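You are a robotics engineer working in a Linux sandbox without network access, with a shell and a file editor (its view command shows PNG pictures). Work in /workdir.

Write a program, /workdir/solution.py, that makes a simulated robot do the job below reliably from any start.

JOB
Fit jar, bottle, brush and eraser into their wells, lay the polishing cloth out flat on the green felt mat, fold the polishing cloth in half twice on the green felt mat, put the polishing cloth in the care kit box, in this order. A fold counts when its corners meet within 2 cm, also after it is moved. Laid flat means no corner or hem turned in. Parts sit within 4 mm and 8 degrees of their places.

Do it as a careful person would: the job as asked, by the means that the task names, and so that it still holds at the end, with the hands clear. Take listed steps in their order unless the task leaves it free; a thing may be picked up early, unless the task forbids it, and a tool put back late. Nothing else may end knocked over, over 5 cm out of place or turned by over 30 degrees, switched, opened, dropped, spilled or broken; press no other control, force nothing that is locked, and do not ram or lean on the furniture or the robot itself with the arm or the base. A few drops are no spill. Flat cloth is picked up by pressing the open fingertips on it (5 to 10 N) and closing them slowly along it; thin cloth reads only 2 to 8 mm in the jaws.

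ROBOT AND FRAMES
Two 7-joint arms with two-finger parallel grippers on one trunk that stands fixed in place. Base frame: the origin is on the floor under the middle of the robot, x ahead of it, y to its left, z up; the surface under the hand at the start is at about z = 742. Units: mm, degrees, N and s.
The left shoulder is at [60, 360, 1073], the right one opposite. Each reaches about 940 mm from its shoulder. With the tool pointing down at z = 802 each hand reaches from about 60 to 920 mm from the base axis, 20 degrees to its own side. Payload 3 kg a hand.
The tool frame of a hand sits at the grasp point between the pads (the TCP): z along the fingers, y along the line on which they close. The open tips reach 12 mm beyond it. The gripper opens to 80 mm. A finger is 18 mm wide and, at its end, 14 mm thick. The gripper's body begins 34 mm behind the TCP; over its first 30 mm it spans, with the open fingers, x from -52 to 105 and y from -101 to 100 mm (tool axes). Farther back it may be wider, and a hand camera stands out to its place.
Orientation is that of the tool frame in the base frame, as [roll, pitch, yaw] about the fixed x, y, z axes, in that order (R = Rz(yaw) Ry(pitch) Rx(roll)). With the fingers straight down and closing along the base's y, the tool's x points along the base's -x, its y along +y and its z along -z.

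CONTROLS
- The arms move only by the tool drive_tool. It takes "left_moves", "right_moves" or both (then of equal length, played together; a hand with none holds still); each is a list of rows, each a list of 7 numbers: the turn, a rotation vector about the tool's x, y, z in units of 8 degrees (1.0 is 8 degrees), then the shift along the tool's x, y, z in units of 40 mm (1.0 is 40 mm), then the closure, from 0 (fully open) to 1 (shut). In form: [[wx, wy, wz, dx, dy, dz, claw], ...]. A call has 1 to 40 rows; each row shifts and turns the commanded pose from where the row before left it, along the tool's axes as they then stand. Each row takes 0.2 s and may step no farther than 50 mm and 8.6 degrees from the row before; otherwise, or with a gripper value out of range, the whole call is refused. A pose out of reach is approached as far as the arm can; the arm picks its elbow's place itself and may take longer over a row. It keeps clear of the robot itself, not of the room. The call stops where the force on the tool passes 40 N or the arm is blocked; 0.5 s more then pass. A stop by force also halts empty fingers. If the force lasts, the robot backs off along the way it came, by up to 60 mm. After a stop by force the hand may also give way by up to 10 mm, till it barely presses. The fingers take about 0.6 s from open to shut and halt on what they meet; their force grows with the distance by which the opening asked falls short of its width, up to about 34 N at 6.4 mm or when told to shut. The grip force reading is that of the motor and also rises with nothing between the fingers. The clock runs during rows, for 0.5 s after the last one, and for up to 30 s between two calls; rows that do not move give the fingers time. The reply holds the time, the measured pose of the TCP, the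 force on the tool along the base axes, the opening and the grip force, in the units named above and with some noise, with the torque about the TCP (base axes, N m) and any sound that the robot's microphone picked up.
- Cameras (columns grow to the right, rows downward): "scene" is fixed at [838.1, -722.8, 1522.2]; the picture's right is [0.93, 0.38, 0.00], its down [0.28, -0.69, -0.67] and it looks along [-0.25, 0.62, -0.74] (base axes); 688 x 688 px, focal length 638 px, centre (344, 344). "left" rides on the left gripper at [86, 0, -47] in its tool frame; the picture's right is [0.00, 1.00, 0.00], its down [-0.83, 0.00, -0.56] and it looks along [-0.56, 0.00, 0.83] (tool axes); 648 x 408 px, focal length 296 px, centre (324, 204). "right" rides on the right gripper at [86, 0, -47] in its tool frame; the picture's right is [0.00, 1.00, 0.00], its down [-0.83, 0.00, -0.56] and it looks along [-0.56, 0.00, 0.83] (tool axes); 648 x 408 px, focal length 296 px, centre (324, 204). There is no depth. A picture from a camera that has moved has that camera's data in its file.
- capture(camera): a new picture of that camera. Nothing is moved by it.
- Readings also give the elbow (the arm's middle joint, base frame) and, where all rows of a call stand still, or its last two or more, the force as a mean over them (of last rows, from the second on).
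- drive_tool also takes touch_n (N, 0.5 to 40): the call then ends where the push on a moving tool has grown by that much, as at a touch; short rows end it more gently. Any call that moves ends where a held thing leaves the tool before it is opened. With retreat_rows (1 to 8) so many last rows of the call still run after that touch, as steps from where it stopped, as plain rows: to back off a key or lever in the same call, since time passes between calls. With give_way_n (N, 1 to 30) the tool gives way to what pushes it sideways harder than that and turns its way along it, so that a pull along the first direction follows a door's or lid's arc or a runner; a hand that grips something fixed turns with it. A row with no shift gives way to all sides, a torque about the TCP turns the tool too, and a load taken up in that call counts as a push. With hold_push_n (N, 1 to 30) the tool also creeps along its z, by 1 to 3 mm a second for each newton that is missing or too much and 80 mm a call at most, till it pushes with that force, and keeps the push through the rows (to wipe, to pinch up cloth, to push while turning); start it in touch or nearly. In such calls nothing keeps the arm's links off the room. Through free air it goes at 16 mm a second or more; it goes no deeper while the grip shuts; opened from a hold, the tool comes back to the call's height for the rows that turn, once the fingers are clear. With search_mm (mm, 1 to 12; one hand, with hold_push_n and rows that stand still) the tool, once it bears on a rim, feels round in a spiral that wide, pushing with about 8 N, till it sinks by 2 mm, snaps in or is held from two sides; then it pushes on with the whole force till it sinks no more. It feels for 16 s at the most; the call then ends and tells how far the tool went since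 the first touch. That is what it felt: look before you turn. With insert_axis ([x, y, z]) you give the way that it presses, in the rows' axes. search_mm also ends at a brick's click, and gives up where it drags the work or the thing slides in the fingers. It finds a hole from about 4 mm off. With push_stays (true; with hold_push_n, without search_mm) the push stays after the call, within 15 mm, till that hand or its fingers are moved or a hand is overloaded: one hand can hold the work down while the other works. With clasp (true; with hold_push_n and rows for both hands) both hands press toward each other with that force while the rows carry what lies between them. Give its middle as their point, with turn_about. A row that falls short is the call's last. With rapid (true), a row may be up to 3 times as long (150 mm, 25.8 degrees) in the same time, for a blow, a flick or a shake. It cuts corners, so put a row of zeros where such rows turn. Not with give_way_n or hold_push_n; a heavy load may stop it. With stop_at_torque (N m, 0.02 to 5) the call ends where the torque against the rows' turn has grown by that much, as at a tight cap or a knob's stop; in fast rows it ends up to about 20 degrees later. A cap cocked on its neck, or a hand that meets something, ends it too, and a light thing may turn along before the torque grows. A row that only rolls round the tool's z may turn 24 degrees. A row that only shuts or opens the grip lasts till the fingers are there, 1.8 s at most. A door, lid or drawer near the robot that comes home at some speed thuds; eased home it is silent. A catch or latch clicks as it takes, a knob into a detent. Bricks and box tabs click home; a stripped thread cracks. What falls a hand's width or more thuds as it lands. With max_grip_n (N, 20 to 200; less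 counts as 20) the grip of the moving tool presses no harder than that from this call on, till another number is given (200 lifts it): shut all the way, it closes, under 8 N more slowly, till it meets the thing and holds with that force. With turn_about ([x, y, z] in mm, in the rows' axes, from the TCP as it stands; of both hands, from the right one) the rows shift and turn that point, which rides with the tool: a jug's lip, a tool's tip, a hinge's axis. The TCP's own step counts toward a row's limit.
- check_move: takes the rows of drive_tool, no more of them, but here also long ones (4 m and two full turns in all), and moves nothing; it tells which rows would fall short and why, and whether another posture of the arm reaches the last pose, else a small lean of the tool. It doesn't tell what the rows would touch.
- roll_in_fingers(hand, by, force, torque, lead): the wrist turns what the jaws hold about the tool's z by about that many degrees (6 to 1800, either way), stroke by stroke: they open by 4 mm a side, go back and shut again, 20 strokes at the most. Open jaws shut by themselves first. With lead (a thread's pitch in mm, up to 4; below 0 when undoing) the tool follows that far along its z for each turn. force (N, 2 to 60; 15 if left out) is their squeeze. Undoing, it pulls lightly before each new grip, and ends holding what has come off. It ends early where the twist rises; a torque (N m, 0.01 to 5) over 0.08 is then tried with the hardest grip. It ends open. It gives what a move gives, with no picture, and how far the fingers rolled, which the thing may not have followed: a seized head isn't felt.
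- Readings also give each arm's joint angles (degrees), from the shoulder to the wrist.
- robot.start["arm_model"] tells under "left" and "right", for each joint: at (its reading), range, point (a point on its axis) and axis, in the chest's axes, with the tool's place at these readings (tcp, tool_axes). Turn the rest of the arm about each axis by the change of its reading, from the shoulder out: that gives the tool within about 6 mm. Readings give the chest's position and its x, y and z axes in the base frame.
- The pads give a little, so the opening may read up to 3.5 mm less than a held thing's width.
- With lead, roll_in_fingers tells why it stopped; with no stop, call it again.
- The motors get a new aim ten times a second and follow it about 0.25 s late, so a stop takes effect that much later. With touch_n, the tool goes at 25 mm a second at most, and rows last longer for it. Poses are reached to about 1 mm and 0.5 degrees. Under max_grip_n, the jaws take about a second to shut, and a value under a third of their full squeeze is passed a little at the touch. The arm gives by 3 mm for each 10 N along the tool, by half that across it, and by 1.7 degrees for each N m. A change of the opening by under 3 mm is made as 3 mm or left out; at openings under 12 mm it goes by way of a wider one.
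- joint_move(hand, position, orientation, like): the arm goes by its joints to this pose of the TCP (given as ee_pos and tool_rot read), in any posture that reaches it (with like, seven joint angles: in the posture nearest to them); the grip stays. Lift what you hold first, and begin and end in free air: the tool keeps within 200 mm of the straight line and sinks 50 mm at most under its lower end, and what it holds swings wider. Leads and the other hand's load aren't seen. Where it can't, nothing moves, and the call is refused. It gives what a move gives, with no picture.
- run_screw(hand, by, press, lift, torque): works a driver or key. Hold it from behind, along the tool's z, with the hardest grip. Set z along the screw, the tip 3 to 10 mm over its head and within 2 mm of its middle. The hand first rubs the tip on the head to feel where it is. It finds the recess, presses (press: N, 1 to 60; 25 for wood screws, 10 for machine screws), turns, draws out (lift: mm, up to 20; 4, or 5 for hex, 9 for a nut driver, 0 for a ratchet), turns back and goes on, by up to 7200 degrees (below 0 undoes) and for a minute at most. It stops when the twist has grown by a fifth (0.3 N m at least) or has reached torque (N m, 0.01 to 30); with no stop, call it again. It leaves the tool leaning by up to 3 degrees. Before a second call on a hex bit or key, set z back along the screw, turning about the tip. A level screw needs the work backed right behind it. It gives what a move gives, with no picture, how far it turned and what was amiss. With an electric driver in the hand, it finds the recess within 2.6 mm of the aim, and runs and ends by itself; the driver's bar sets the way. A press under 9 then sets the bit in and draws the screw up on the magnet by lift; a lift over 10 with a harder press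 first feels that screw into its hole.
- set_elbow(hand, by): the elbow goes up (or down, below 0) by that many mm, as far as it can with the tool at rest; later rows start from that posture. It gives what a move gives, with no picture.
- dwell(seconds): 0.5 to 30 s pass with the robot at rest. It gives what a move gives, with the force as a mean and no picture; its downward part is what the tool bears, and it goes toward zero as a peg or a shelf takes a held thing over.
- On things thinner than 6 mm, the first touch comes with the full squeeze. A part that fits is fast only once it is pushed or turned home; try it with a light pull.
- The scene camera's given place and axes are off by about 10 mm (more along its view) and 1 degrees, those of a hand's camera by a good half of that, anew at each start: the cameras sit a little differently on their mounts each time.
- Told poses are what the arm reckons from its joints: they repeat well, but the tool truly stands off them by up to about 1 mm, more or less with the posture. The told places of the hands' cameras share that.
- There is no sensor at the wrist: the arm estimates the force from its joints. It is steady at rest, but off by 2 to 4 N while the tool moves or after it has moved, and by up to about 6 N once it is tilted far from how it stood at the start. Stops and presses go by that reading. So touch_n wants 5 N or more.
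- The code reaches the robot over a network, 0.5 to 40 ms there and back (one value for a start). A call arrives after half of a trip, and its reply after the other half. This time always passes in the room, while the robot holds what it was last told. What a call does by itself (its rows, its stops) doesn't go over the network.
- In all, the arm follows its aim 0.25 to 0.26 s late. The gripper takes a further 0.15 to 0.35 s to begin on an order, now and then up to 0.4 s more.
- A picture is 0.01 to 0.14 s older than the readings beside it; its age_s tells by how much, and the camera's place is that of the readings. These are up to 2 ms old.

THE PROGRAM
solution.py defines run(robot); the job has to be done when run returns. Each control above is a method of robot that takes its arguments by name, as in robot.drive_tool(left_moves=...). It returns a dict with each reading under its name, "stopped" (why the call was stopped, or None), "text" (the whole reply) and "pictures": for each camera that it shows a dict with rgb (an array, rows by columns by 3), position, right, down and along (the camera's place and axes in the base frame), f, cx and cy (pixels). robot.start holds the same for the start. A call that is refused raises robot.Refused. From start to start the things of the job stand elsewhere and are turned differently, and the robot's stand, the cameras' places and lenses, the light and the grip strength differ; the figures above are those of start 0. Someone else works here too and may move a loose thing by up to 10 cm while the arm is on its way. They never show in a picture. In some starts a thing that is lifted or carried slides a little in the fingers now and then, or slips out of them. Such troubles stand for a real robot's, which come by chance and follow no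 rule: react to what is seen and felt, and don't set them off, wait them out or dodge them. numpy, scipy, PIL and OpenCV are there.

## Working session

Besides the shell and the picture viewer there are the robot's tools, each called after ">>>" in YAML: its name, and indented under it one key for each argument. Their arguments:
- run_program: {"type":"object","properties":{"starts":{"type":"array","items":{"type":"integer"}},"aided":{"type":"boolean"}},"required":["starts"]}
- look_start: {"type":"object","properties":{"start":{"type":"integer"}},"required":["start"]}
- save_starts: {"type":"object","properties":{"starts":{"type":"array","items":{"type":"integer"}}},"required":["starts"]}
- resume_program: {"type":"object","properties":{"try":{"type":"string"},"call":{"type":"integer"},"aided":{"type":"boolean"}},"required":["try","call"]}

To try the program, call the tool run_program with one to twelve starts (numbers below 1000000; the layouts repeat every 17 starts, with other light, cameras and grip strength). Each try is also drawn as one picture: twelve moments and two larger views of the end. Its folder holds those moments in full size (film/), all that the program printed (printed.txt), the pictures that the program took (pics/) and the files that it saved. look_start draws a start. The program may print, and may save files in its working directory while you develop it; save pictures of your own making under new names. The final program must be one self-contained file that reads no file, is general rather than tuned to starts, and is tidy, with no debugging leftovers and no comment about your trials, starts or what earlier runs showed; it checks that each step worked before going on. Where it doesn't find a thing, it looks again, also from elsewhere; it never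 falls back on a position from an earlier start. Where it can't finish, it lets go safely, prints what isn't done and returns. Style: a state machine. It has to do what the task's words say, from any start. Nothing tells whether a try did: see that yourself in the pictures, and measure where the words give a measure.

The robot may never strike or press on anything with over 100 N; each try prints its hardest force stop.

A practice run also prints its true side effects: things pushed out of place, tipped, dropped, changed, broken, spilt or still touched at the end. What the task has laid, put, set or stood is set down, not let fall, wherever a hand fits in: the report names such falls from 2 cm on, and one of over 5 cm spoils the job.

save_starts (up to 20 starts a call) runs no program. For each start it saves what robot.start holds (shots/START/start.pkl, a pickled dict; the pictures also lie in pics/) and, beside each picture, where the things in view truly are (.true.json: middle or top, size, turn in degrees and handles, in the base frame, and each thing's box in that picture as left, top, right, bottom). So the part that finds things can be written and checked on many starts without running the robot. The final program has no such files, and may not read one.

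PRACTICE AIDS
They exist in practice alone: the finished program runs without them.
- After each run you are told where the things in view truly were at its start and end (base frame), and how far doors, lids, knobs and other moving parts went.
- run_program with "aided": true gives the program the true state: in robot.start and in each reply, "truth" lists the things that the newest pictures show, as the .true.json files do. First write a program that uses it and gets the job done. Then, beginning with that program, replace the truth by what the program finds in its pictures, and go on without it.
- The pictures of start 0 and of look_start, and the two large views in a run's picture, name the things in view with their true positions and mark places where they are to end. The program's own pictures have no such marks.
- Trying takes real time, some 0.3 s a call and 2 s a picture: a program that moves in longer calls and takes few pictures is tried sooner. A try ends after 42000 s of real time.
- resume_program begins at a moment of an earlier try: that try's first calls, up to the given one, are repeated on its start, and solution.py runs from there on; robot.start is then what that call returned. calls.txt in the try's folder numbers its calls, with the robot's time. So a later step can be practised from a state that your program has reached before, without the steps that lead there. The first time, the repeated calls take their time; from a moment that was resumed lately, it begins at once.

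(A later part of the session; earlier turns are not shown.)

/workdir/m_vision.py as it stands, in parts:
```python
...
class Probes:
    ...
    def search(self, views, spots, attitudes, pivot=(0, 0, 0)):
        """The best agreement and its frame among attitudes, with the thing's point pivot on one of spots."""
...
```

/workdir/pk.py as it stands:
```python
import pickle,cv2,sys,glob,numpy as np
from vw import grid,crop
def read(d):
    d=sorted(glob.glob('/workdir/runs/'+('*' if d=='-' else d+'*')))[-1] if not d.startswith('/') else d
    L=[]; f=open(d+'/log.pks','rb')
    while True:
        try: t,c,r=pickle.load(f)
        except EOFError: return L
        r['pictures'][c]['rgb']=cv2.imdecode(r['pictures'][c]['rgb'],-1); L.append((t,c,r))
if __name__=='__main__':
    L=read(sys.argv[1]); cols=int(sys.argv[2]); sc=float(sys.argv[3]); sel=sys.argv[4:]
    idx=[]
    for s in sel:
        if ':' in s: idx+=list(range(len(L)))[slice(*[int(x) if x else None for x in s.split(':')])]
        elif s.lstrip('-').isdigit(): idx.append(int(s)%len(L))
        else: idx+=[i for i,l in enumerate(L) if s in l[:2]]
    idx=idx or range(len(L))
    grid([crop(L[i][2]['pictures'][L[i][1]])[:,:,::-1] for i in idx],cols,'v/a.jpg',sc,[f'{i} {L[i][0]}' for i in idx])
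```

```bash
cd /workdir && grep -n -A200 '^== centre_cloth' runs/101_start247/trace.txt | grep -v '^.*cpu' | cut -c1-330 | head -70; cat pt.py zz.py
```

```text
292:== centre_cloth  (after call 144)
293-#145 t=196.2 real 1 n=1   | l [652.0, 75.5, 1030.1] [179.9, -19.9, 167.2] F[0.4, 1.0, -0.5] o80.0 g0
294-#146 t=197.8 real 1 n=5   | l [564.5, 103.9, 889.7] [-180.0, -0.4, 177.1] F[0.6, 0.9, 0.0] o80.0 g0
295-#147 pic 34 left centre_cloth
296-     truth care kit box [616, -420, 746]
297-     truth care kit box [655, -420, 755]
298-#148 t=198.8 real 1 n=2   | l [564.6, 104.3, 801.6] [-179.9, -0.1, 176.9] F[0.7, 1.0, 0.2] o80.0 g0
299-#149 t=199.9 real 1 n=3   | l [564.7, 103.7, 759.8] [-179.9, -0.1, 176.9] F[0.8, 1.4, -0.4] o80.0 g0
300-#150 t=201.2 real 3 n=4   | l [564.8, 103.6, 755.9] [180.0, -0.1, 177.0] F[-0.4, 1.9, 4.4] o80.0 g0
301-#151 t=202.2 real 3 n=2   | l [540.9, 100.2, 755.7] [-180.0, 0.2, -180.0] F[3.7, -0.7, 4.6] o80.0 g0
302-#152 t=203.1 real 2 n=2   | l [538.4, 100.5, 802.5] [179.9, -0.1, 179.9] F[2.0, 0.2, 0.6] o80.0 g0
304-== study_cloth  (after call 152)
305-#153 t=204.5 real 1 n=4   | l [538.1, 99.8, 889.8] [179.9, 0.0, 179.9] F[0.4, 0.0, -0.1] o80.0 g0
306-#154 t=206.2 real 1 n=6   | l [655.8, 88.9, 1029.8] [-179.9, -20.0, 167.7] F[0.2, 1.7, -0.6] o80.0 g0
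307-#155 pic 35 left study_cloth
308-     truth polishing cloth [[527, 248, 744], [509, -50, 743], [813, -56, 743], [826, 247, 743]] 0.98 749.0
309-     truth care kit box [616, -420, 746]
310-     truth care kit box [655, -420, 755]
311-   > cloth share 1.012 yaw -0.4 [672.  96.] [[528, 249], [508, -48], [813, -56], [827, 246]] [298, 305, 302, 299, 417, 434] TRUE ([299, 304, 303, 299, 417, 434], (0.98, 749.0))
313-== fold_once  (after call 155)
314-#156 t=207.1 real 1 n=1   | l [655.8, 88.9, 1029.7] [-180.0, -19.9, 167.7] F[0.2, 1.6, -1.0] o80.0 g0 | r [429.4, -439.8, 999.3] [179.8, -0.2, -179.9] F[1.0, 1.1, -0.1] o79.5 g0
315-#157 t=210.0 real 2 n=12   | l [676.0, 213.2, 889.8] [179.9, -0.1, 86.5] F[1.1, 0.6, 0.0] o57.0 g0 | r [659.0, -96.9, 890.9] [-179.9, 0.1, -93.2] F[-1.0, 0.2, 0.3] o58.5 g0
316-#158 pic 36 left fold_once
317-     truth care kit box [616, -420, 746]
318-     truth care kit box [655, -420, 755]
319-#159 pic 37 right fold_once
320-     truth care kit box [616, -420, 746]
321-     truth care kit box [655, -420, 755]
322-#160 t=211.9 real 1 n=6   | l [675.3, 212.6, 786.8] [179.9, 0.0, 86.6] F[0.7, -0.4, 0.1] o57.0 g0 | r [664.4, -17.2, 787.8] [-179.9, 0.1, -93.3] F[-1.2, 0.5, -1.0] o58.5 g0
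323-#161 t=212.9 real 1 n=2   | l [675.2, 212.7, 759.5] [179.9, 0.0, 86.6] F[0.1, 0.1, -0.2] o57.0 g0 | r [663.9, -17.8, 760.4] [-179.9, 0.1, -93.3] F[-1.3, 1.0, -0.6] o58.5 g0
324-#162 t=214.7 real 4 n=4   | l [675.7, 212.5, 755.8] [-180.0, -0.1, 86.6] F[-1.7, 0.7, 8.1] o57.0 g0 | r [664.6, -17.6, 755.8] [-179.9, 0.2, -93.3] F[-2.2, 0.5, 4.0] o56.0 g0
325-#163 t=224.2 real 24 n=7 {'max_grip_n': 200}  | l [676.7, 212.1, 755.8] [179.8, -0.1, 86.6] F[0.9, 0.5, 6.9] o21.8 g0 | r [664.5, -17.1, 755.8] [-179.7, 0.3, -93.3] F[-2.2, 1.4, 3.9] o21.0 g1
326-#164 t=225.3 real 3 n=3   | l [675.4, 212.6, 758.1] [-180.0, 0.0, 86.6] F[0.3, 0.9, -0.7] o22.0 g0 | r [663.8, -17.4, 758.6] [-179.8, 0.2, -93.4] F[-1.4, 1.0, -1.3] o20.8 g0
327-#165 t=227.6 real 6 n=1 {'max_grip_n': 20}  | l [675.3, 212.6, 758.1] [-180.0, 0.0, 86.6] F[0.3, 1.3, -0.6] o2.5 g21 | r [663.7, -17.4, 758.7] [-179.7, 0.2, -93.3] F[-1.4, 1.0, -1.2] o2.5 g22
328-#166 t=230.2 real 8 n=10   | l [725.6, 210.1, 899.9] [-180.0, -0.1, 86.6] F[1.7, -0.4, -0.3] o2.5 g21 | r [713.5, -21.1, 900.8] [-179.8, 0.2, -93.3] F[-2.1, 0.9, -1.5] o2.5 g20
329-#167 t=234.1 real 13 n=17   | l [546.0, 220.0, 763.4] [-180.0, 0.0, 86.5] F[0.7, 1.2, -1.1] o2.5 g21 | r [533.8, -9.1, 764.6] [180.0, 0.1, -93.2] F[-0.3, 0.9, 4.6] o2.5 g22
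330-#168 t=235.2 real 3 n=1   | l [546.0, 220.1, 763.5] [-180.0, 0.0, 86.6] F[0.7, 1.3, -0.7] o24.5 g0 | r [533.5, -10.1, 763.5] [179.9, 0.0, -93.2] F[0.2, 0.8, 2.0] o23.5 g0
331-#169 t=236.3 real 3 n=3   | l [545.6, 220.0, 808.4] [-180.0, 0.0, 86.6] F[0.9, 0.5, -0.7] o24.5 g0 | r [533.7, -9.9, 808.2] [179.9, 0.0, -93.2] F[0.0, 0.8, 0.7] o23.5 g0
332-#170 t=237.5 real 1 n=3   | l [546.1, 220.6, 890.8] [-180.0, -0.1, 86.6] F[2.6, 0.2, 0.7] o24.5 g0 | r [529.4, -90.0, 890.1] [179.9, 0.2, -93.3] F[-0.6, 1.8, -0.4] o23.5 g0
334-== place_strip  (after call 170)
335-#171 t=238.2 real 1 n=1   | r [529.2, -89.7, 890.6] [179.9, 0.0, -93.2] F[-1.0, 1.5, -0.1] o23.5 g0
336-#172 t=241.2 real 2 n=12   | r [429.0, -439.8, 999.8] [-180.0, 0.0, 179.8] F[-0.8, 0.7, 0.2] o79.8 g0
337-#173 t=241.9 real 0 n=1   | l [546.0, 220.5, 890.7] [-180.0, -0.1, 86.6] F[0.7, -0.1, 0.9] o24.5 g0
338-#174 t=244.8 real 2 n=12   | l [588.1, 93.2, 1029.2] [180.0, -20.1, 166.5] F[1.2, 1.1, -1.7] o80.0 g0
339-#175 pic 38 left place_strip
340-     truth polishing cloth [[677, 242, 743], [652, -55, 743], [669, -51, 744], [676, 255, 744]] 0.52 762.0
341-     truth care kit box [616, -420, 746]
342-     truth care kit box [655, -420, 755]
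343-   > cloth share 0.522 yaw -2.6 [602. 100.] [[533, 258], [516, -54], [669, -52], [678, 254]] [312, 153, 306, 145, 339, 348] TRUE ([298, 17, 306, 13, 293, 311], (0.52, 762.0))
345-== fold_twice  (after call 175)
346-#176 t=245.7 real 1 n=1   | l [588.4, 93.3, 1030.1] [180.0, -20.0, 166.4] F[1.1, 1.1, -1.2] o80.0 g0 | r [428.8, -440.0, 999.7] [-180.0, 0.0, 179.9] F[-0.1, 0.6, 0.2] o79.8 g0
347-#177 t=250.8 real 3 n=23   | l [646.3, -35.6, 889.5] [-176.5, 15.3, -2.7] F[0.0, -0.1, -1.0] o57.0 g0 | r [457.6, -28.7, 889.8] [176.6, 20.1, 177.2] F[0.0, 2.0, 1.8] o56.8 g0
348-#178 pic 39 left fold_twice
349-     truth care kit box [616, -420, 746]
350-     truth care kit box [655, -420, 755]
351-#179 pic 40 right fold_twice
352-     truth care kit box [616, -420, 746]
353-     truth care kit box [655, -420, 755]
354-#180 t=252.7 real 1 n=6   | l [645.8, -35.6, 786.3] [-176.6, 15.3, -2.6] F[0.6, 0.7, 0.4] o57.0 g0 | r [537.3, -32.4, 786.8] [176.6, 20.1, 177.2] F[-1.6, 0.9, -0.3] o56.8 g0
355-#181 t=253.7 real 1 n=2   | l [644.8, -35.9, 760.6] [-176.5, 15.4, -2.6] F[0.8, 1.2, -0.1] o57.0 g0 | r [537.9, -32.3, 761.4] [176.6, 20.1, 177.1] F[-0.8, 1.3, 0.6] o56.8 g0
356-#182 t=255.2 real 4 n=5   | l [645.3, -35.7, 758.1] [-177.5, 15.3, -3.3] F[-6.4, 7.1, 14.1] o56.2 g0 | r [537.7, -32.0, 758.4] [177.1, 20.2, 177.4] F[-0.9, -0.2, 9.2] o56.8 g1
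357-#183 t=257.8 real 10 n=8 {'max_grip_n': 200}  | l [647.4, -18.2, 758.0] [-176.9, 14.8, -2.7] F[-0.4, -3.3, 12.0] o15.0 g0 | r [538.9, -12.6, 757.8] [176.1, 20.3, 177.2] F[1.0, -2.8, 10.3] o14.2 g0
358-#184 t=259.0 real 4 n=3   | l [647.0, -14.0, 758.5] [-176.7, 15.1, -2.7] F[1.6, -0.7, 2.8] o15.2 g0 | r [538.9, -9.8, 758.9] [176.3, 20.2, 177.3] F[0.4, 0.4, 0.1] o14.5 g1
359-#185 t=260.7 real 7 n=1 {'max_grip_n': 20}  | l [645.9, -14.2, 758.8] [-176.6, 15.1, -2.5] F[0.0, 0.2, 3.1] o11.5 g18 | r [539.1, -10.1, 759.0] [176.5, 20.2, 177.4] F[0.9, 1.0, 1.5] o3.8 g19
360-#186 t=261.5 real 3 n=1 {'max_grip_n': 20}  | l [646.0, -14.2, 758.7] [-176.6, 15.1, -2.6] F[0.1, 0.3, 3.7] o11.5 g17 | r [539.1, -10.1, 758.9] [176.5, 20.2, 177.4] F[1.0, 1.0, 1.6] o3.8 g20
361-#187 t=262.2 real 2 n=1 {'max_grip_n': 20}  | l [646.0, -14.2, 758.7] [-176.6, 15.1, -2.6] F[-0.1, 0.3, 3.7] o11.5 g17 | r [539.1, -10.1, 758.9] [176.5, 20.2, 177.4] F[1.0, 1.0, 1.6] o3.8 g19
362-#188 t=262.9 real 3 n=1 {'max_grip_n': 20}  | l [646.0, -14.2, 758.7] [-176.6, 15.1, -2.6] F[0.2, 0.5, 3.7] o11.5 g18 | r [539.1, -10.1, 758.9] [176.5, 20.2, 177.4] F[1.0, 1.0, 1.6] o3.8 g19
363-#189 t=264.6 real 6 n=3   | l [646.4, -5.1, 791.0] [180.0, 15.2, -2.6] F[-1.2, 0.2, 0.4] o11.5 g19 | r [539.0, -1.3, 792.1] [-179.9, 19.9, 177.5] F[1.2, -0.1, -1.0] o3.8 g19
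364-#190 pic 41 left Dlift
365-     truth polishing cloth [[679, 237, 743], [647, -6, 773], [662, -14, 779], [681, 249, 744]] 0.45 800.0
# python3 pt.py COLS SCALE state tag:cam,tag:cam run run ...
import sys
from pk import read
from vw import grid
ims=[];lab=[]
for r in sys.argv[4:]:
    L=read(r)
    for w in sys.argv[3].split(','):
        t,c,*n=w.split(':'); m=[i for i,x in enumerate(L) if x[0]==t and x[1][0]==c]
        if not m: continue
        i=m[int(n[0]) if n else -1]; im=L[i][2]['pictures'][L[i][1]]['rgb'][:,:,::-1]
        if c=='s':
            import cv2; im=cv2.resize(im[180:490,60:552],(648,408))
        ims.append(im); lab.append(f'{r} {i} {t}')
grid(ims,int(sys.argv[1]),'v/a.jpg',float(sys.argv[2]),lab)
# python3 zz.py COLS run:tag:cam:n ...   crops round the fingertips
import sys,cv2
from pk import read
from vw import grid
ims=[];lab=[];C={}
for w in sys.argv[2:]:
    r,t,c,n=w.split(':'); L=C.setdefault(r,None) or read(r); C[r]=L
    m=[i for i,x in enumerate(L) if x[0]==t and x[1][0]==c]; i=m[int(n)]
    im=L[i][2]['pictures'][L[i][1]]['rgb'][:,:,::-1][170:408,174:474]
    ims.append(cv2.resize(im,None,fx=1.7,fy=1.7,interpolation=cv2.INTER_CUBIC)); lab.append(f'{r[-3:]} {t} {c} {n}')
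grid(ims,int(sys.argv[1]),'v/a.jpg',1,lab)
```

```bash
cd /workdir && cat > f1s.py <<'E'
# fold 1: press forces, shear of the flat cloth and the resulting corner offsets
import sys,glob,re,numpy as np
rows=[]
for r in sys.argv[1:]:
  for d in sorted(glob.glob('/workdir/runs/'+r+'*')):
    cur=None;on=False;prev=None;info=None;flat=None;st=''
    try: L=open(d+'/trace.txt').read().split('\n')
    except: continue
    for l in L:
        if l.startswith('=='): st=l.split()[1]
        if l.startswith('== fold_once'): on=True; flat=cur; info=None
        m=re.match(r'\s+truth polishing cloth (\[\[.*\]\])(.*)',l)
        if m:
            cur=np.array(eval(m[1]))
            if on and info and st=='place_strip':
                C=cur;F=flat
                print(d[-12:].replace('start',''),'shear %+d'%(np.linalg.norm(F[0]-F[2])-np.linalg.norm(F[1]-F[3])),info,'c3-c0 %+d,%+d c2-c1 %+d,%+d'%(*(C[3]-C[0])[:2],*(C[2]-C[1])[:2])); break
        if on and l.startswith('#') and '| l' in l:
            g=re.search(r'\| l (\[.*?\]) (\[.*?\]) F(\[.*?\]) o([\d.]+).*\| r (\[.*?\]) (\[.*?\]) F(\[.*?\]) o([\d.]+)',l)
            if g and 'max_grip_n\': 200' in l and not info and flat is not None:
                P=np.array(eval(prev[1])); Q=np.array(eval(prev[5])); F=flat
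                def off(P,a,b):
                    u=(F[b]-F[a])[:2]; u=u/np.linalg.norm(u); return (P[:2]-(F[a]+F[b])[:2]/2)@u
                info='L off %+.1f F%4.1f/%4.1f  R off %+.1f F%4.1f/%4.1f'%(off(P,0,3),eval(prev[3])[2],eval(g[3])[2],off(Q,1,2),eval(prev[7])[2],eval(g[7])[2])
            if g: prev=g
E
python3 f1s.py 094 095 096 097 098 099 100 101
```

```text
094_173 shear -23 L off +1.2 F10.7/ 9.7  R off +1.4 F 6.5/ 6.1 c3-c0 +6,+7 c2-c1 +1,+5
094_174 shear -20 L off -0.6 F 9.3/ 8.0  R off +3.2 F11.1/ 9.5 c3-c0 +3,+11 c2-c1 +4,+8
094_175 shear -18 L off -1.8 F 8.8/ 7.1  R off +2.0 F 6.6/ 5.9 c3-c0 +9,+4 c2-c1 +1,+2
094_176 shear -19 L off +0.0 F 4.5/ 5.9  R off +3.5 F11.0/10.0 c3-c0 +6,+4 c2-c1 +2,+3
094_177 shear -20 L off -0.5 F 9.6/ 8.6  R off +4.5 F10.7/ 9.9 c3-c0 +2,+10 c2-c1 +2,+6
094_179 shear -14 L off -1.6 F 7.9/ 8.3  R off +1.5 F 8.4/ 6.2 c3-c0 +3,+5 c2-c1 +2,+2
094_180 shear -9 L off -0.8 F 8.9/ 7.2  R off +2.4 F 6.5/ 7.3 c3-c0 -3,+10 c2-c1 +10,+7
094_181 shear -21 L off -2.1 F 9.4/ 8.1  R off +1.2 F 5.8/ 5.2 c3-c0 +6,+8 c2-c1 +2,+5
094_182 shear -17 L off +0.9 F11.6/11.2  R off +3.5 F 8.9/ 7.1 c3-c0 +2,+9 c2-c1 +3,+6
094_183 shear -19 L off -1.4 F 6.1/ 7.3  R off +4.1 F 6.9/ 4.0 c3-c0 +3,+7 c2-c1 +2,+4
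094_184 shear -16 L off -2.7 F10.0/ 9.0  R off +1.5 F 6.4/ 6.1 c3-c0 -1,+6 c2-c1 +4,+4
095_185 shear -19 L off -2.3 F 8.9/ 6.8  R off +4.9 F 6.5/ 6.1 c3-c0 +20,-27 c2-c1 +4,-25
095_186 shear -19 L off -2.2 F 7.7/ 6.9  R off +1.5 F 9.7/ 8.1 c3-c0 +4,+5 c2-c1 +1,-1
095_187 shear -19 L off -0.8 F 8.3/ 8.0  R off +2.3 F 6.2/ 5.4 c3-c0 +4,+3 c2-c1 +3,+0
095_188 shear -20 L off -1.4 F 9.5/ 9.0  R off +4.4 F 7.2/ 7.1 c3-c0 -2,+8 c2-c1 +16,+5
095_189 shear -18 L off -0.5 F 8.4/ 6.4  R off +0.8 F 7.3/ 7.1 c3-c0 +35,-26 c2-c1 +3,-22
095_191 shear -16 L off -2.5 F 8.4/ 5.6  R off +3.4 F 5.6/ 5.9 c3-c0 +7,-1 c2-c1 +1,-3
095_192 shear -19 L off -1.1 F10.7/ 8.5  R off +1.6 F 7.4/ 5.9 c3-c0 +4,+5 c2-c1 +8,+2
095_193 shear -18 L off -1.5 F 6.8/ 6.8  R off +2.1 F 5.3/ 4.8 c3-c0 +63,-16 c2-c1 +30,-31
095_194 shear -19 L off -0.4 F 6.5/ 6.3  R off +0.9 F 3.5/ 2.2 c3-c0 +12,-1 c2-c1 +1,+0
095_195 shear -16 L off +1.1 F 9.5/ 9.4  R off +3.6 F 8.1/ 9.2 c3-c0 +17,-6 c2-c1 +3,-3
095_196 shear -14 L off -2.0 F 8.0/ 7.5  R off +1.2 F 7.7/ 7.4 c3-c0 +2,+4 c2-c1 +5,+1
096_197 shear -18 L off -1.4 F 4.1/ 5.4  R off +2.3 F 5.8/ 6.3 c3-c0 +7,+7 c2-c1 +1,+4
096_198 shear -19 L off -0.4 F 9.2/ 9.8  R off +4.3 F 9.2/ 7.8 c3-c0 +2,+10 c2-c1 +2,+7
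096_199 shear -20 L off -1.1 F 7.7/ 7.4  R off +2.2 F 6.2/ 5.6 c3-c0 +3,+10 c2-c1 +3,+6
096_200 shear -18 L off -2.2 F 7.9/ 8.3  R off +5.1 F 8.2/ 8.4 c3-c0 +3,+11 c2-c1 +4,+6
096_201 shear -18 L off +0.3 F 7.1/ 6.4  R off +2.5 F 8.2/ 6.8 c3-c0 +5,+6 c2-c1 +2,+3
096_202 shear -19 L off -2.9 F 6.8/ 6.8  R off +1.5 F 8.0/ 8.1 c3-c0 +4,+8 c2-c1 +3,+6
096_203 shear -19 L off -2.0 F11.7/10.4  R off +2.8 F 8.6/ 8.0 c3-c0 +5,+6 c2-c1 +2,+5
096_204 shear -17 L off +0.9 F 9.0/ 8.4  R off +1.0 F10.2/ 7.1 c3-c0 +6,+3 c2-c1 +2,+2
096_205 shear -20 L off -1.1 F 9.7/ 7.8  R off +3.6 F 9.5/ 8.2 c3-c0 +5,+7 c2-c1 +2,+4
096_206 shear -18 L off +0.6 F11.6/10.3  R off +1.5 F 6.7/ 6.5 c3-c0 +5,+5 c2-c1 +2,+4
096_207 shear -20 L off -1.1 F10.8/10.1  R off +3.2 F 4.7/ 2.5 c3-c0 +5,+7 c2-c1 +2,+4
096_208 shear -18 L off -2.0 F 8.8/ 6.9  R off +3.5 F 3.9/ 3.8 c3-c0 +4,+7 c2-c1 +3,+4
097_209 shear -18 L off -1.6 F 9.3/ 8.9  R off +2.2 F 6.8/ 6.8 c3-c0 +7,+5 c2-c1 +2,+4
097_210 shear -16 L off -0.7 F 6.4/ 5.6  R off -0.4 F 7.2/ 8.2 c3-c0 +5,+6 c2-c1 +1,+3
097_211 shear -20 L off -1.0 F 9.4/ 9.1  R off +1.5 F 8.6/ 6.2 c3-c0 +7,+6 c2-c1 +1,+4
097_212 shear -18 L off +0.0 F 7.0/ 7.4  R off +2.9 F 6.5/ 4.9 c3-c0 +4,+7 c2-c1 +3,+4
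097_213 shear -19 L off -0.9 F 7.1/ 7.7  R off +2.9 F 9.6/ 9.3 c3-c0 +3,+8 c2-c1 +2,+5
097_214 shear -15 L off -0.8 F 7.8/ 6.0  R off +3.5 F 6.0/ 6.3 c3-c0 +2,+4 c2-c1 +2,+1
097_215 shear -18 L off -0.8 F10.4/ 9.8  R off +3.5 F 6.9/ 4.9 c3-c0 +5,+8 c2-c1 +2,+6
097_216 shear -15 L off +0.2 F 5.5/ 5.0  R off -0.3 F11.2/10.2 c3-c0 +6,+5 c2-c1 +1,+2
097_217 shear -18 L off -2.7 F 6.4/ 6.2  R off +2.5 F 9.5/ 9.0 c3-c0 +3,+11 c2-c1 +3,+5
097_218 shear -19 L off -1.1 F 6.1/ 6.0  R off +3.6 F 7.2/ 6.6 c3-c0 +3,+11 c2-c1 +2,+6
097_219 shear -19 L off -2.0 F 9.7/ 8.1  R off +1.5 F 8.1/ 8.7 c3-c0 +7,+7 c2-c1 +2,+5
097_220 shear -2 L off -0.1 F 8.8/ 8.5  R off -1.5 F 8.4/ 6.3 c3-c0 +3,+2 c2-c1 +6,-3
098_109 shear -16 L off -1.9 F 6.2/ 5.8  R off +1.5 F 8.9/ 8.1 c3-c0 +4,+8 c2-c1 +2,+4
098_111 shear -19 L off +0.8 F11.5/10.2  R off +3.5 F 7.6/ 8.0 c3-c0 +4,+8 c2-c1 +2,+5
098_112 shear -21 L off -1.6 F10.7/ 9.3  R off +4.9 F 6.7/ 6.8 c3-c0 +6,+6 c2-c1 +2,+5
098_117 shear -19 L off -1.0 F 7.2/ 6.0  R off +2.5 F 8.1/ 7.7 c3-c0 +7,+6 c2-c1 +2,+3
098_119 shear -19 L off -3.3 F 8.0/ 5.8  R off +1.4 F 9.6/ 9.7 c3-c0 +3,+7 c2-c1 +2,+5
098_124 shear -17 L off -3.4 F 8.8/ 7.4  R off +0.4 F 5.7/ 4.6 c3-c0 +2,+8 c2-c1 +3,+6
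098_125 shear -18 L off -1.9 F 6.7/ 7.8  R off +3.8 F 9.2/ 8.4 c3-c0 +5,+3 c2-c1 +1,+4
098_212 shear -18 L off -1.7 F 7.1/ 6.2  R off +2.3 F 7.4/ 5.9 c3-c0 +5,+7 c2-c1 +3,+5
098_213 shear -18 L off +0.5 F 5.7/ 6.5  R off +1.7 F10.8/10.4 c3-c0 +6,+6 c2-c1 +2,+4
098_216 shear -17 L off -0.7 F 7.6/ 6.1  R off +1.3 F 8.5/ 6.9 c3-c0 +5,+6 c2-c1 +2,+3
098_220 shear -22 L off -2.1 F11.0/ 8.8  R off +1.7 F 8.3/ 7.7 c3-c0 +4,+7 c2-c1 +0,+3
099_222 shear -19 L off +0.6 F 6.9/ 5.9  R off +8.6 F 9.9/ 9.1 c3-c0 -5,+7 c2-c1 -4,+3
099_224 shear -20 L off +1.8 F10.6/ 9.3  R off -0.8 F 5.7/ 5.1 c3-c0 -6,+5 c2-c1 -4,+3
099_225 shear -21 L off -11.5 F11.1/10.4  R off +4.0 F 7.8/ 7.7 c3-c0 +0,-3 c2-c1 -2,+2
099_226 shear -17 L off -1.1 F 6.3/ 5.2  R off +1.3 F 9.7/ 7.8 c3-c0 -8,+5 c2-c1 -3,+2
099_228 shear -19 L off +0.1 F 6.9/ 5.2  R off +1.3 F 9.2/ 9.4 c3-c0 -7,+6 c2-c1 -5,+2
099_229 shear -1 L off +7.9 F 7.8/ 7.0  R off +5.2 F 9.9/ 9.2 c3-c0 +0,+0 c2-c1 -2,+3
099_230 shear -18 L off +4.9 F 8.4/ 7.2  R off +7.9 F 9.1/ 9.6 c3-c0 -6,+8 c2-c1 -3,+2
100_233 shear -14 L off +0.2 F 7.3/ 6.6  R off +3.2 F 6.4/ 5.5 c3-c0 +5,+4 c2-c1 +2,+2
100_234 shear -18 L off -0.3 F 3.3/ 3.4  R off +2.9 F 7.1/ 6.6 c3-c0 +5,+5 c2-c1 +2,+4
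100_235 shear -16 L off -4.6 F 5.6/ 4.7  R off -0.1 F 6.8/ 5.4 c3-c0 +1,+8 c2-c1 +6,+4
100_236 shear -19 L off -1.9 F 9.7/ 8.3  R off +1.6 F 6.7/ 4.5 c3-c0 +5,+7 c2-c1 +2,+5
100_237 shear -18 L off +0.5 F 9.1/ 9.0  R off +2.6 F 3.0/ 4.1 c3-c0 +5,+6 c2-c1 +2,+3
100_238 shear -18 L off -0.0 F 6.9/ 6.5  R off +2.3 F 7.2/ 5.5 c3-c0 +6,+4 c2-c1 +1,+2
100_239 shear -22 L off +0.1 F 9.1/ 5.1  R off +3.0 F 8.1/ 7.2 c3-c0 +7,+6 c2-c1 +2,+5
100_240 shear -18 L off -0.5 F 6.2/ 8.9  R off +3.9 F 8.8/ 8.7 c3-c0 +7,+4 c2-c1 +1,+2
100_241 shear -19 L off -1.0 F 9.1/ 8.7  R off +5.6 F 7.2/ 9.7 c3-c0 +5,+6 c2-c1 +3,+4
100_242 shear -16 L off +1.8 F 7.8/ 8.7  R off +2.3 F 9.0/ 8.0 c3-c0 +6,+5 c2-c1 +2,+4
100_243 shear -19 L off -1.1 F 6.4/ 4.9  R off +2.0 F 4.3/ 4.4 c3-c0 +6,+8 c2-c1 +2,+5
100_244 shear -14 L off -1.7 F 6.0/ 6.7  R off +1.2 F 7.9/ 7.2 c3-c0 +7,+1 c2-c1 +1,+1
101_245 shear -19 L off -0.3 F 7.8/ 9.7  R off +1.4 F 5.8/ 5.5 c3-c0 +7,+6 c2-c1 +2,+4
101_246 shear -17 L off -1.2 F 7.5/ 7.0  R off +3.8 F11.8/ 9.2 c3-c0 +4,+7 c2-c1 +2,+3
101_247 shear -17 L off -0.7 F 8.1/ 6.9  R off +2.9 F 4.0/ 3.9 c3-c0 -1,+13 c2-c1 +17,+4
101_248 shear -18 L off +2.7 F 9.8/ 9.4  R off +3.1 F 5.8/ 6.0 c3-c0 +7,+5 c2-c1 +3,+4
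101_249 shear -20 L off -1.6 F 8.9/ 5.7  R off +3.5 F 7.2/ 7.0 c3-c0 +7,+7 c2-c1 +3,+4
101_250 shear -18 L off +1.0 F 7.5/ 7.4  R off +3.1 F 9.1/ 6.4 c3-c0 +5,+7 c2-c1 +2,+4
101_251 shear -17 L off -1.2 F10.0/ 9.3  R off +2.8 F 8.8/ 7.6 c3-c0 +5,+7 c2-c1 +3,+4
101_252 shear -14 L off +0.6 F 8.8/ 8.8  R off +0.8 F 6.1/ 7.4 c3-c0 +9,+2 c2-c1 +1,+1
101_253 shear -19 L off -0.5 F 8.9/ 8.2  R off +2.5 F 6.7/ 5.5 c3-c0 +8,+4 c2-c1 +1,+3
101_254 shear -20 L off -0.3 F 9.6/ 9.2  R off +4.1 F 9.6/10.2 c3-c0 +7,+7 c2-c1 +1,+3
101_255 shear -16 L off -1.1 F 8.5/ 7.0  R off +2.5 F 6.0/ 5.3 c3-c0 +6,+4 c2-c1 +2,+3
101_256 shear -18 L off -1.3 F 8.9/ 8.3  R off +1.2 F 5.5/ 6.5 c3-c0 +6,+5 c2-c1 +1,+4
```

```bash
cd /workdir && for r in 101_start247 095_start188 094_start180 095_start192 100_start235 101_start246 101_start248 101_start249; do echo $r; grep -B6 -m1 '^== fold_once' runs/$r/trace.txt | grep '> cloth' | cut -c1-250; done; cat pk.py; python3 pt.py 2 1 x study_cloth:l,fold_once:r,place_strip:l:0 101_start247 095_start188
```

```text
101_start247
   > cloth share 1.012 yaw -0.4 [672.  96.] [[528, 249], [508, -48], [813, -56], [827, 246]] [298, 305, 302, 299, 417, 434] TRUE ([299, 304, 303, 299, 417, 434], (0.98, 749.0))
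095_start188
   > cloth share 1.007 yaw 0.0 [669. 101.] [[520, 246], [517, -55], [818, -40], [811, 264]] [301, 301, 304, 292, 413, 434] TRUE ([300, 302, 306, 293, 414, 434], (1.0, 752.0))
094_start180
   > cloth share 1.024 yaw 0.0 [668. 103.] [[517, 253], [511, -47], [816, -46], [816, 260]] [300, 305, 306, 299, 423, 433] TRUE ([300, 305, 307, 299, 424, 433], (1.0, 746.0))
095_start192
   > cloth share 1.012 yaw -1.3 [669. 101.] [[522, 249], [514, -52], [816, -44], [814, 262]] [301, 302, 306, 292, 415, 434] TRUE ([300, 303, 306, 292, 415, 434], (1.0, 752.0))
100_start235
   > cloth share 1.013 yaw 0.0 [670.  94.] [[520, 241], [511, -56], [815, -53], [820, 250]] [297, 304, 303, 300, 416, 435] TRUE ([297, 303, 304, 300, 417, 434], (1.0, 752.0))
101_start246
   > cloth share 1.022 yaw 0.0 [718. 102.] [[568, 248], [564, -53], [869, -42], [861, 265]] [301, 305, 307, 293, 418, 435] TRUE ([300, 304, 307, 292, 417, 434], (1.0, 753.0))
101_start248
   > cloth share 1.021 yaw -2.9 [672. 103.] [[537, 265], [503, -35], [808, -53], [832, 249]] [302, 306, 303, 295, 418, 435] TRUE ([300, 304, 305, 292, 416, 434], (0.99, 746.0))
101_start249
   > cloth share 1.013 yaw 0.0 [667. 102.] [[520, 251], [511, -51], [814, -42], [811, 264]] [302, 303, 306, 291, 415, 435] TRUE ([301, 304, 305, 291, 414, 435], (1.0, 752.0))
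import pickle,cv2,sys,glob,numpy as np
from vw import grid,crop
def read(d):
    d=sorted(glob.glob('/workdir/runs/'+('*' if d=='-' else d+'*')))[-1] if not d.startswith('/') else d
    L=[]; f=open(d+'/log.pks','rb')
    while True:
        try: t,c,r=pickle.load(f)
        except EOFError: return L
        r['pictures'][c]['rgb']=cv2.imdecode(r['pictures'][c]['rgb'],-1); L.append((t,c,r))
if __name__=='__main__':
    L=read(sys.argv[1]); cols=int(sys.argv[2]); sc=float(sys.argv[3]); sel=sys.argv[4:]
    idx=[]
    for s in sel:
        if ':' in s: idx+=list(range(len(L)))[slice(*[int(x) if x else None for x in s.split(':')])]
        elif s.lstrip('-').isdigit(): idx.append(int(s)%len(L))
        else: idx+=[i for i,l in enumerate(L) if s in l[:2]]
    idx=idx or range(len(L))
    grid([crop(L[i][2]['pictures'][L[i][1]])[:,:,::-1] for i in idx],cols,'v/a.jpg',sc,[f'{i} {L[i][0]}' for i in idx])Traceback (most recent call last):
  File "/workdir/pt.py", line 7, in <module>
    L=read(r)
  File "/workdir/pk.py", line 4, in read
    d=sorted(glob.glob('/workdir/runs/'+('*' if d=='-' else d+'*')))[-1] if not d.startswith('/') else d
      ~~~~~~~~~~~~~~~~~~~~~~~~~~~~~~~~~~~~~~~~~~~~~~~~~~~~~~~~~~~~~~^^^^
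IndexError: list index out of range
```

View /workdir/v/a.jpg

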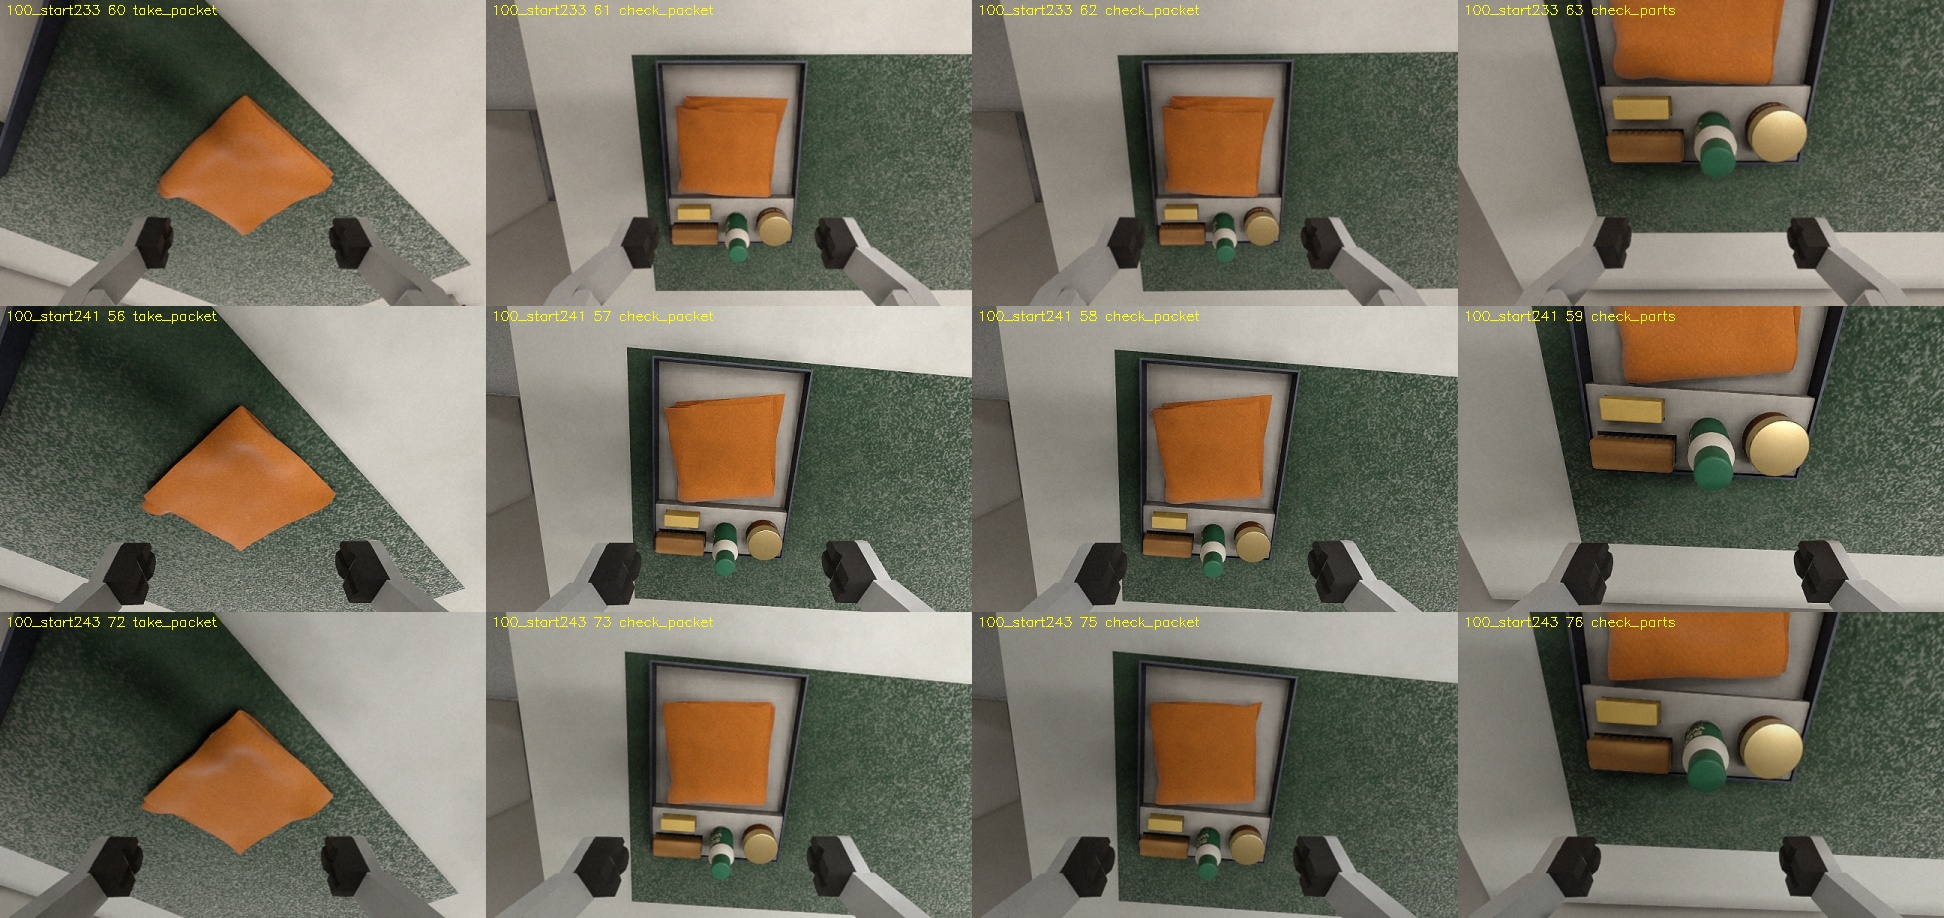

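```bash
cd /workdir && python3 pt.py 3 1 study_cloth:l,fold_once:r,place_strip:l:0 101_start247 095_start188 101_start249
```

```text
(no output)
```

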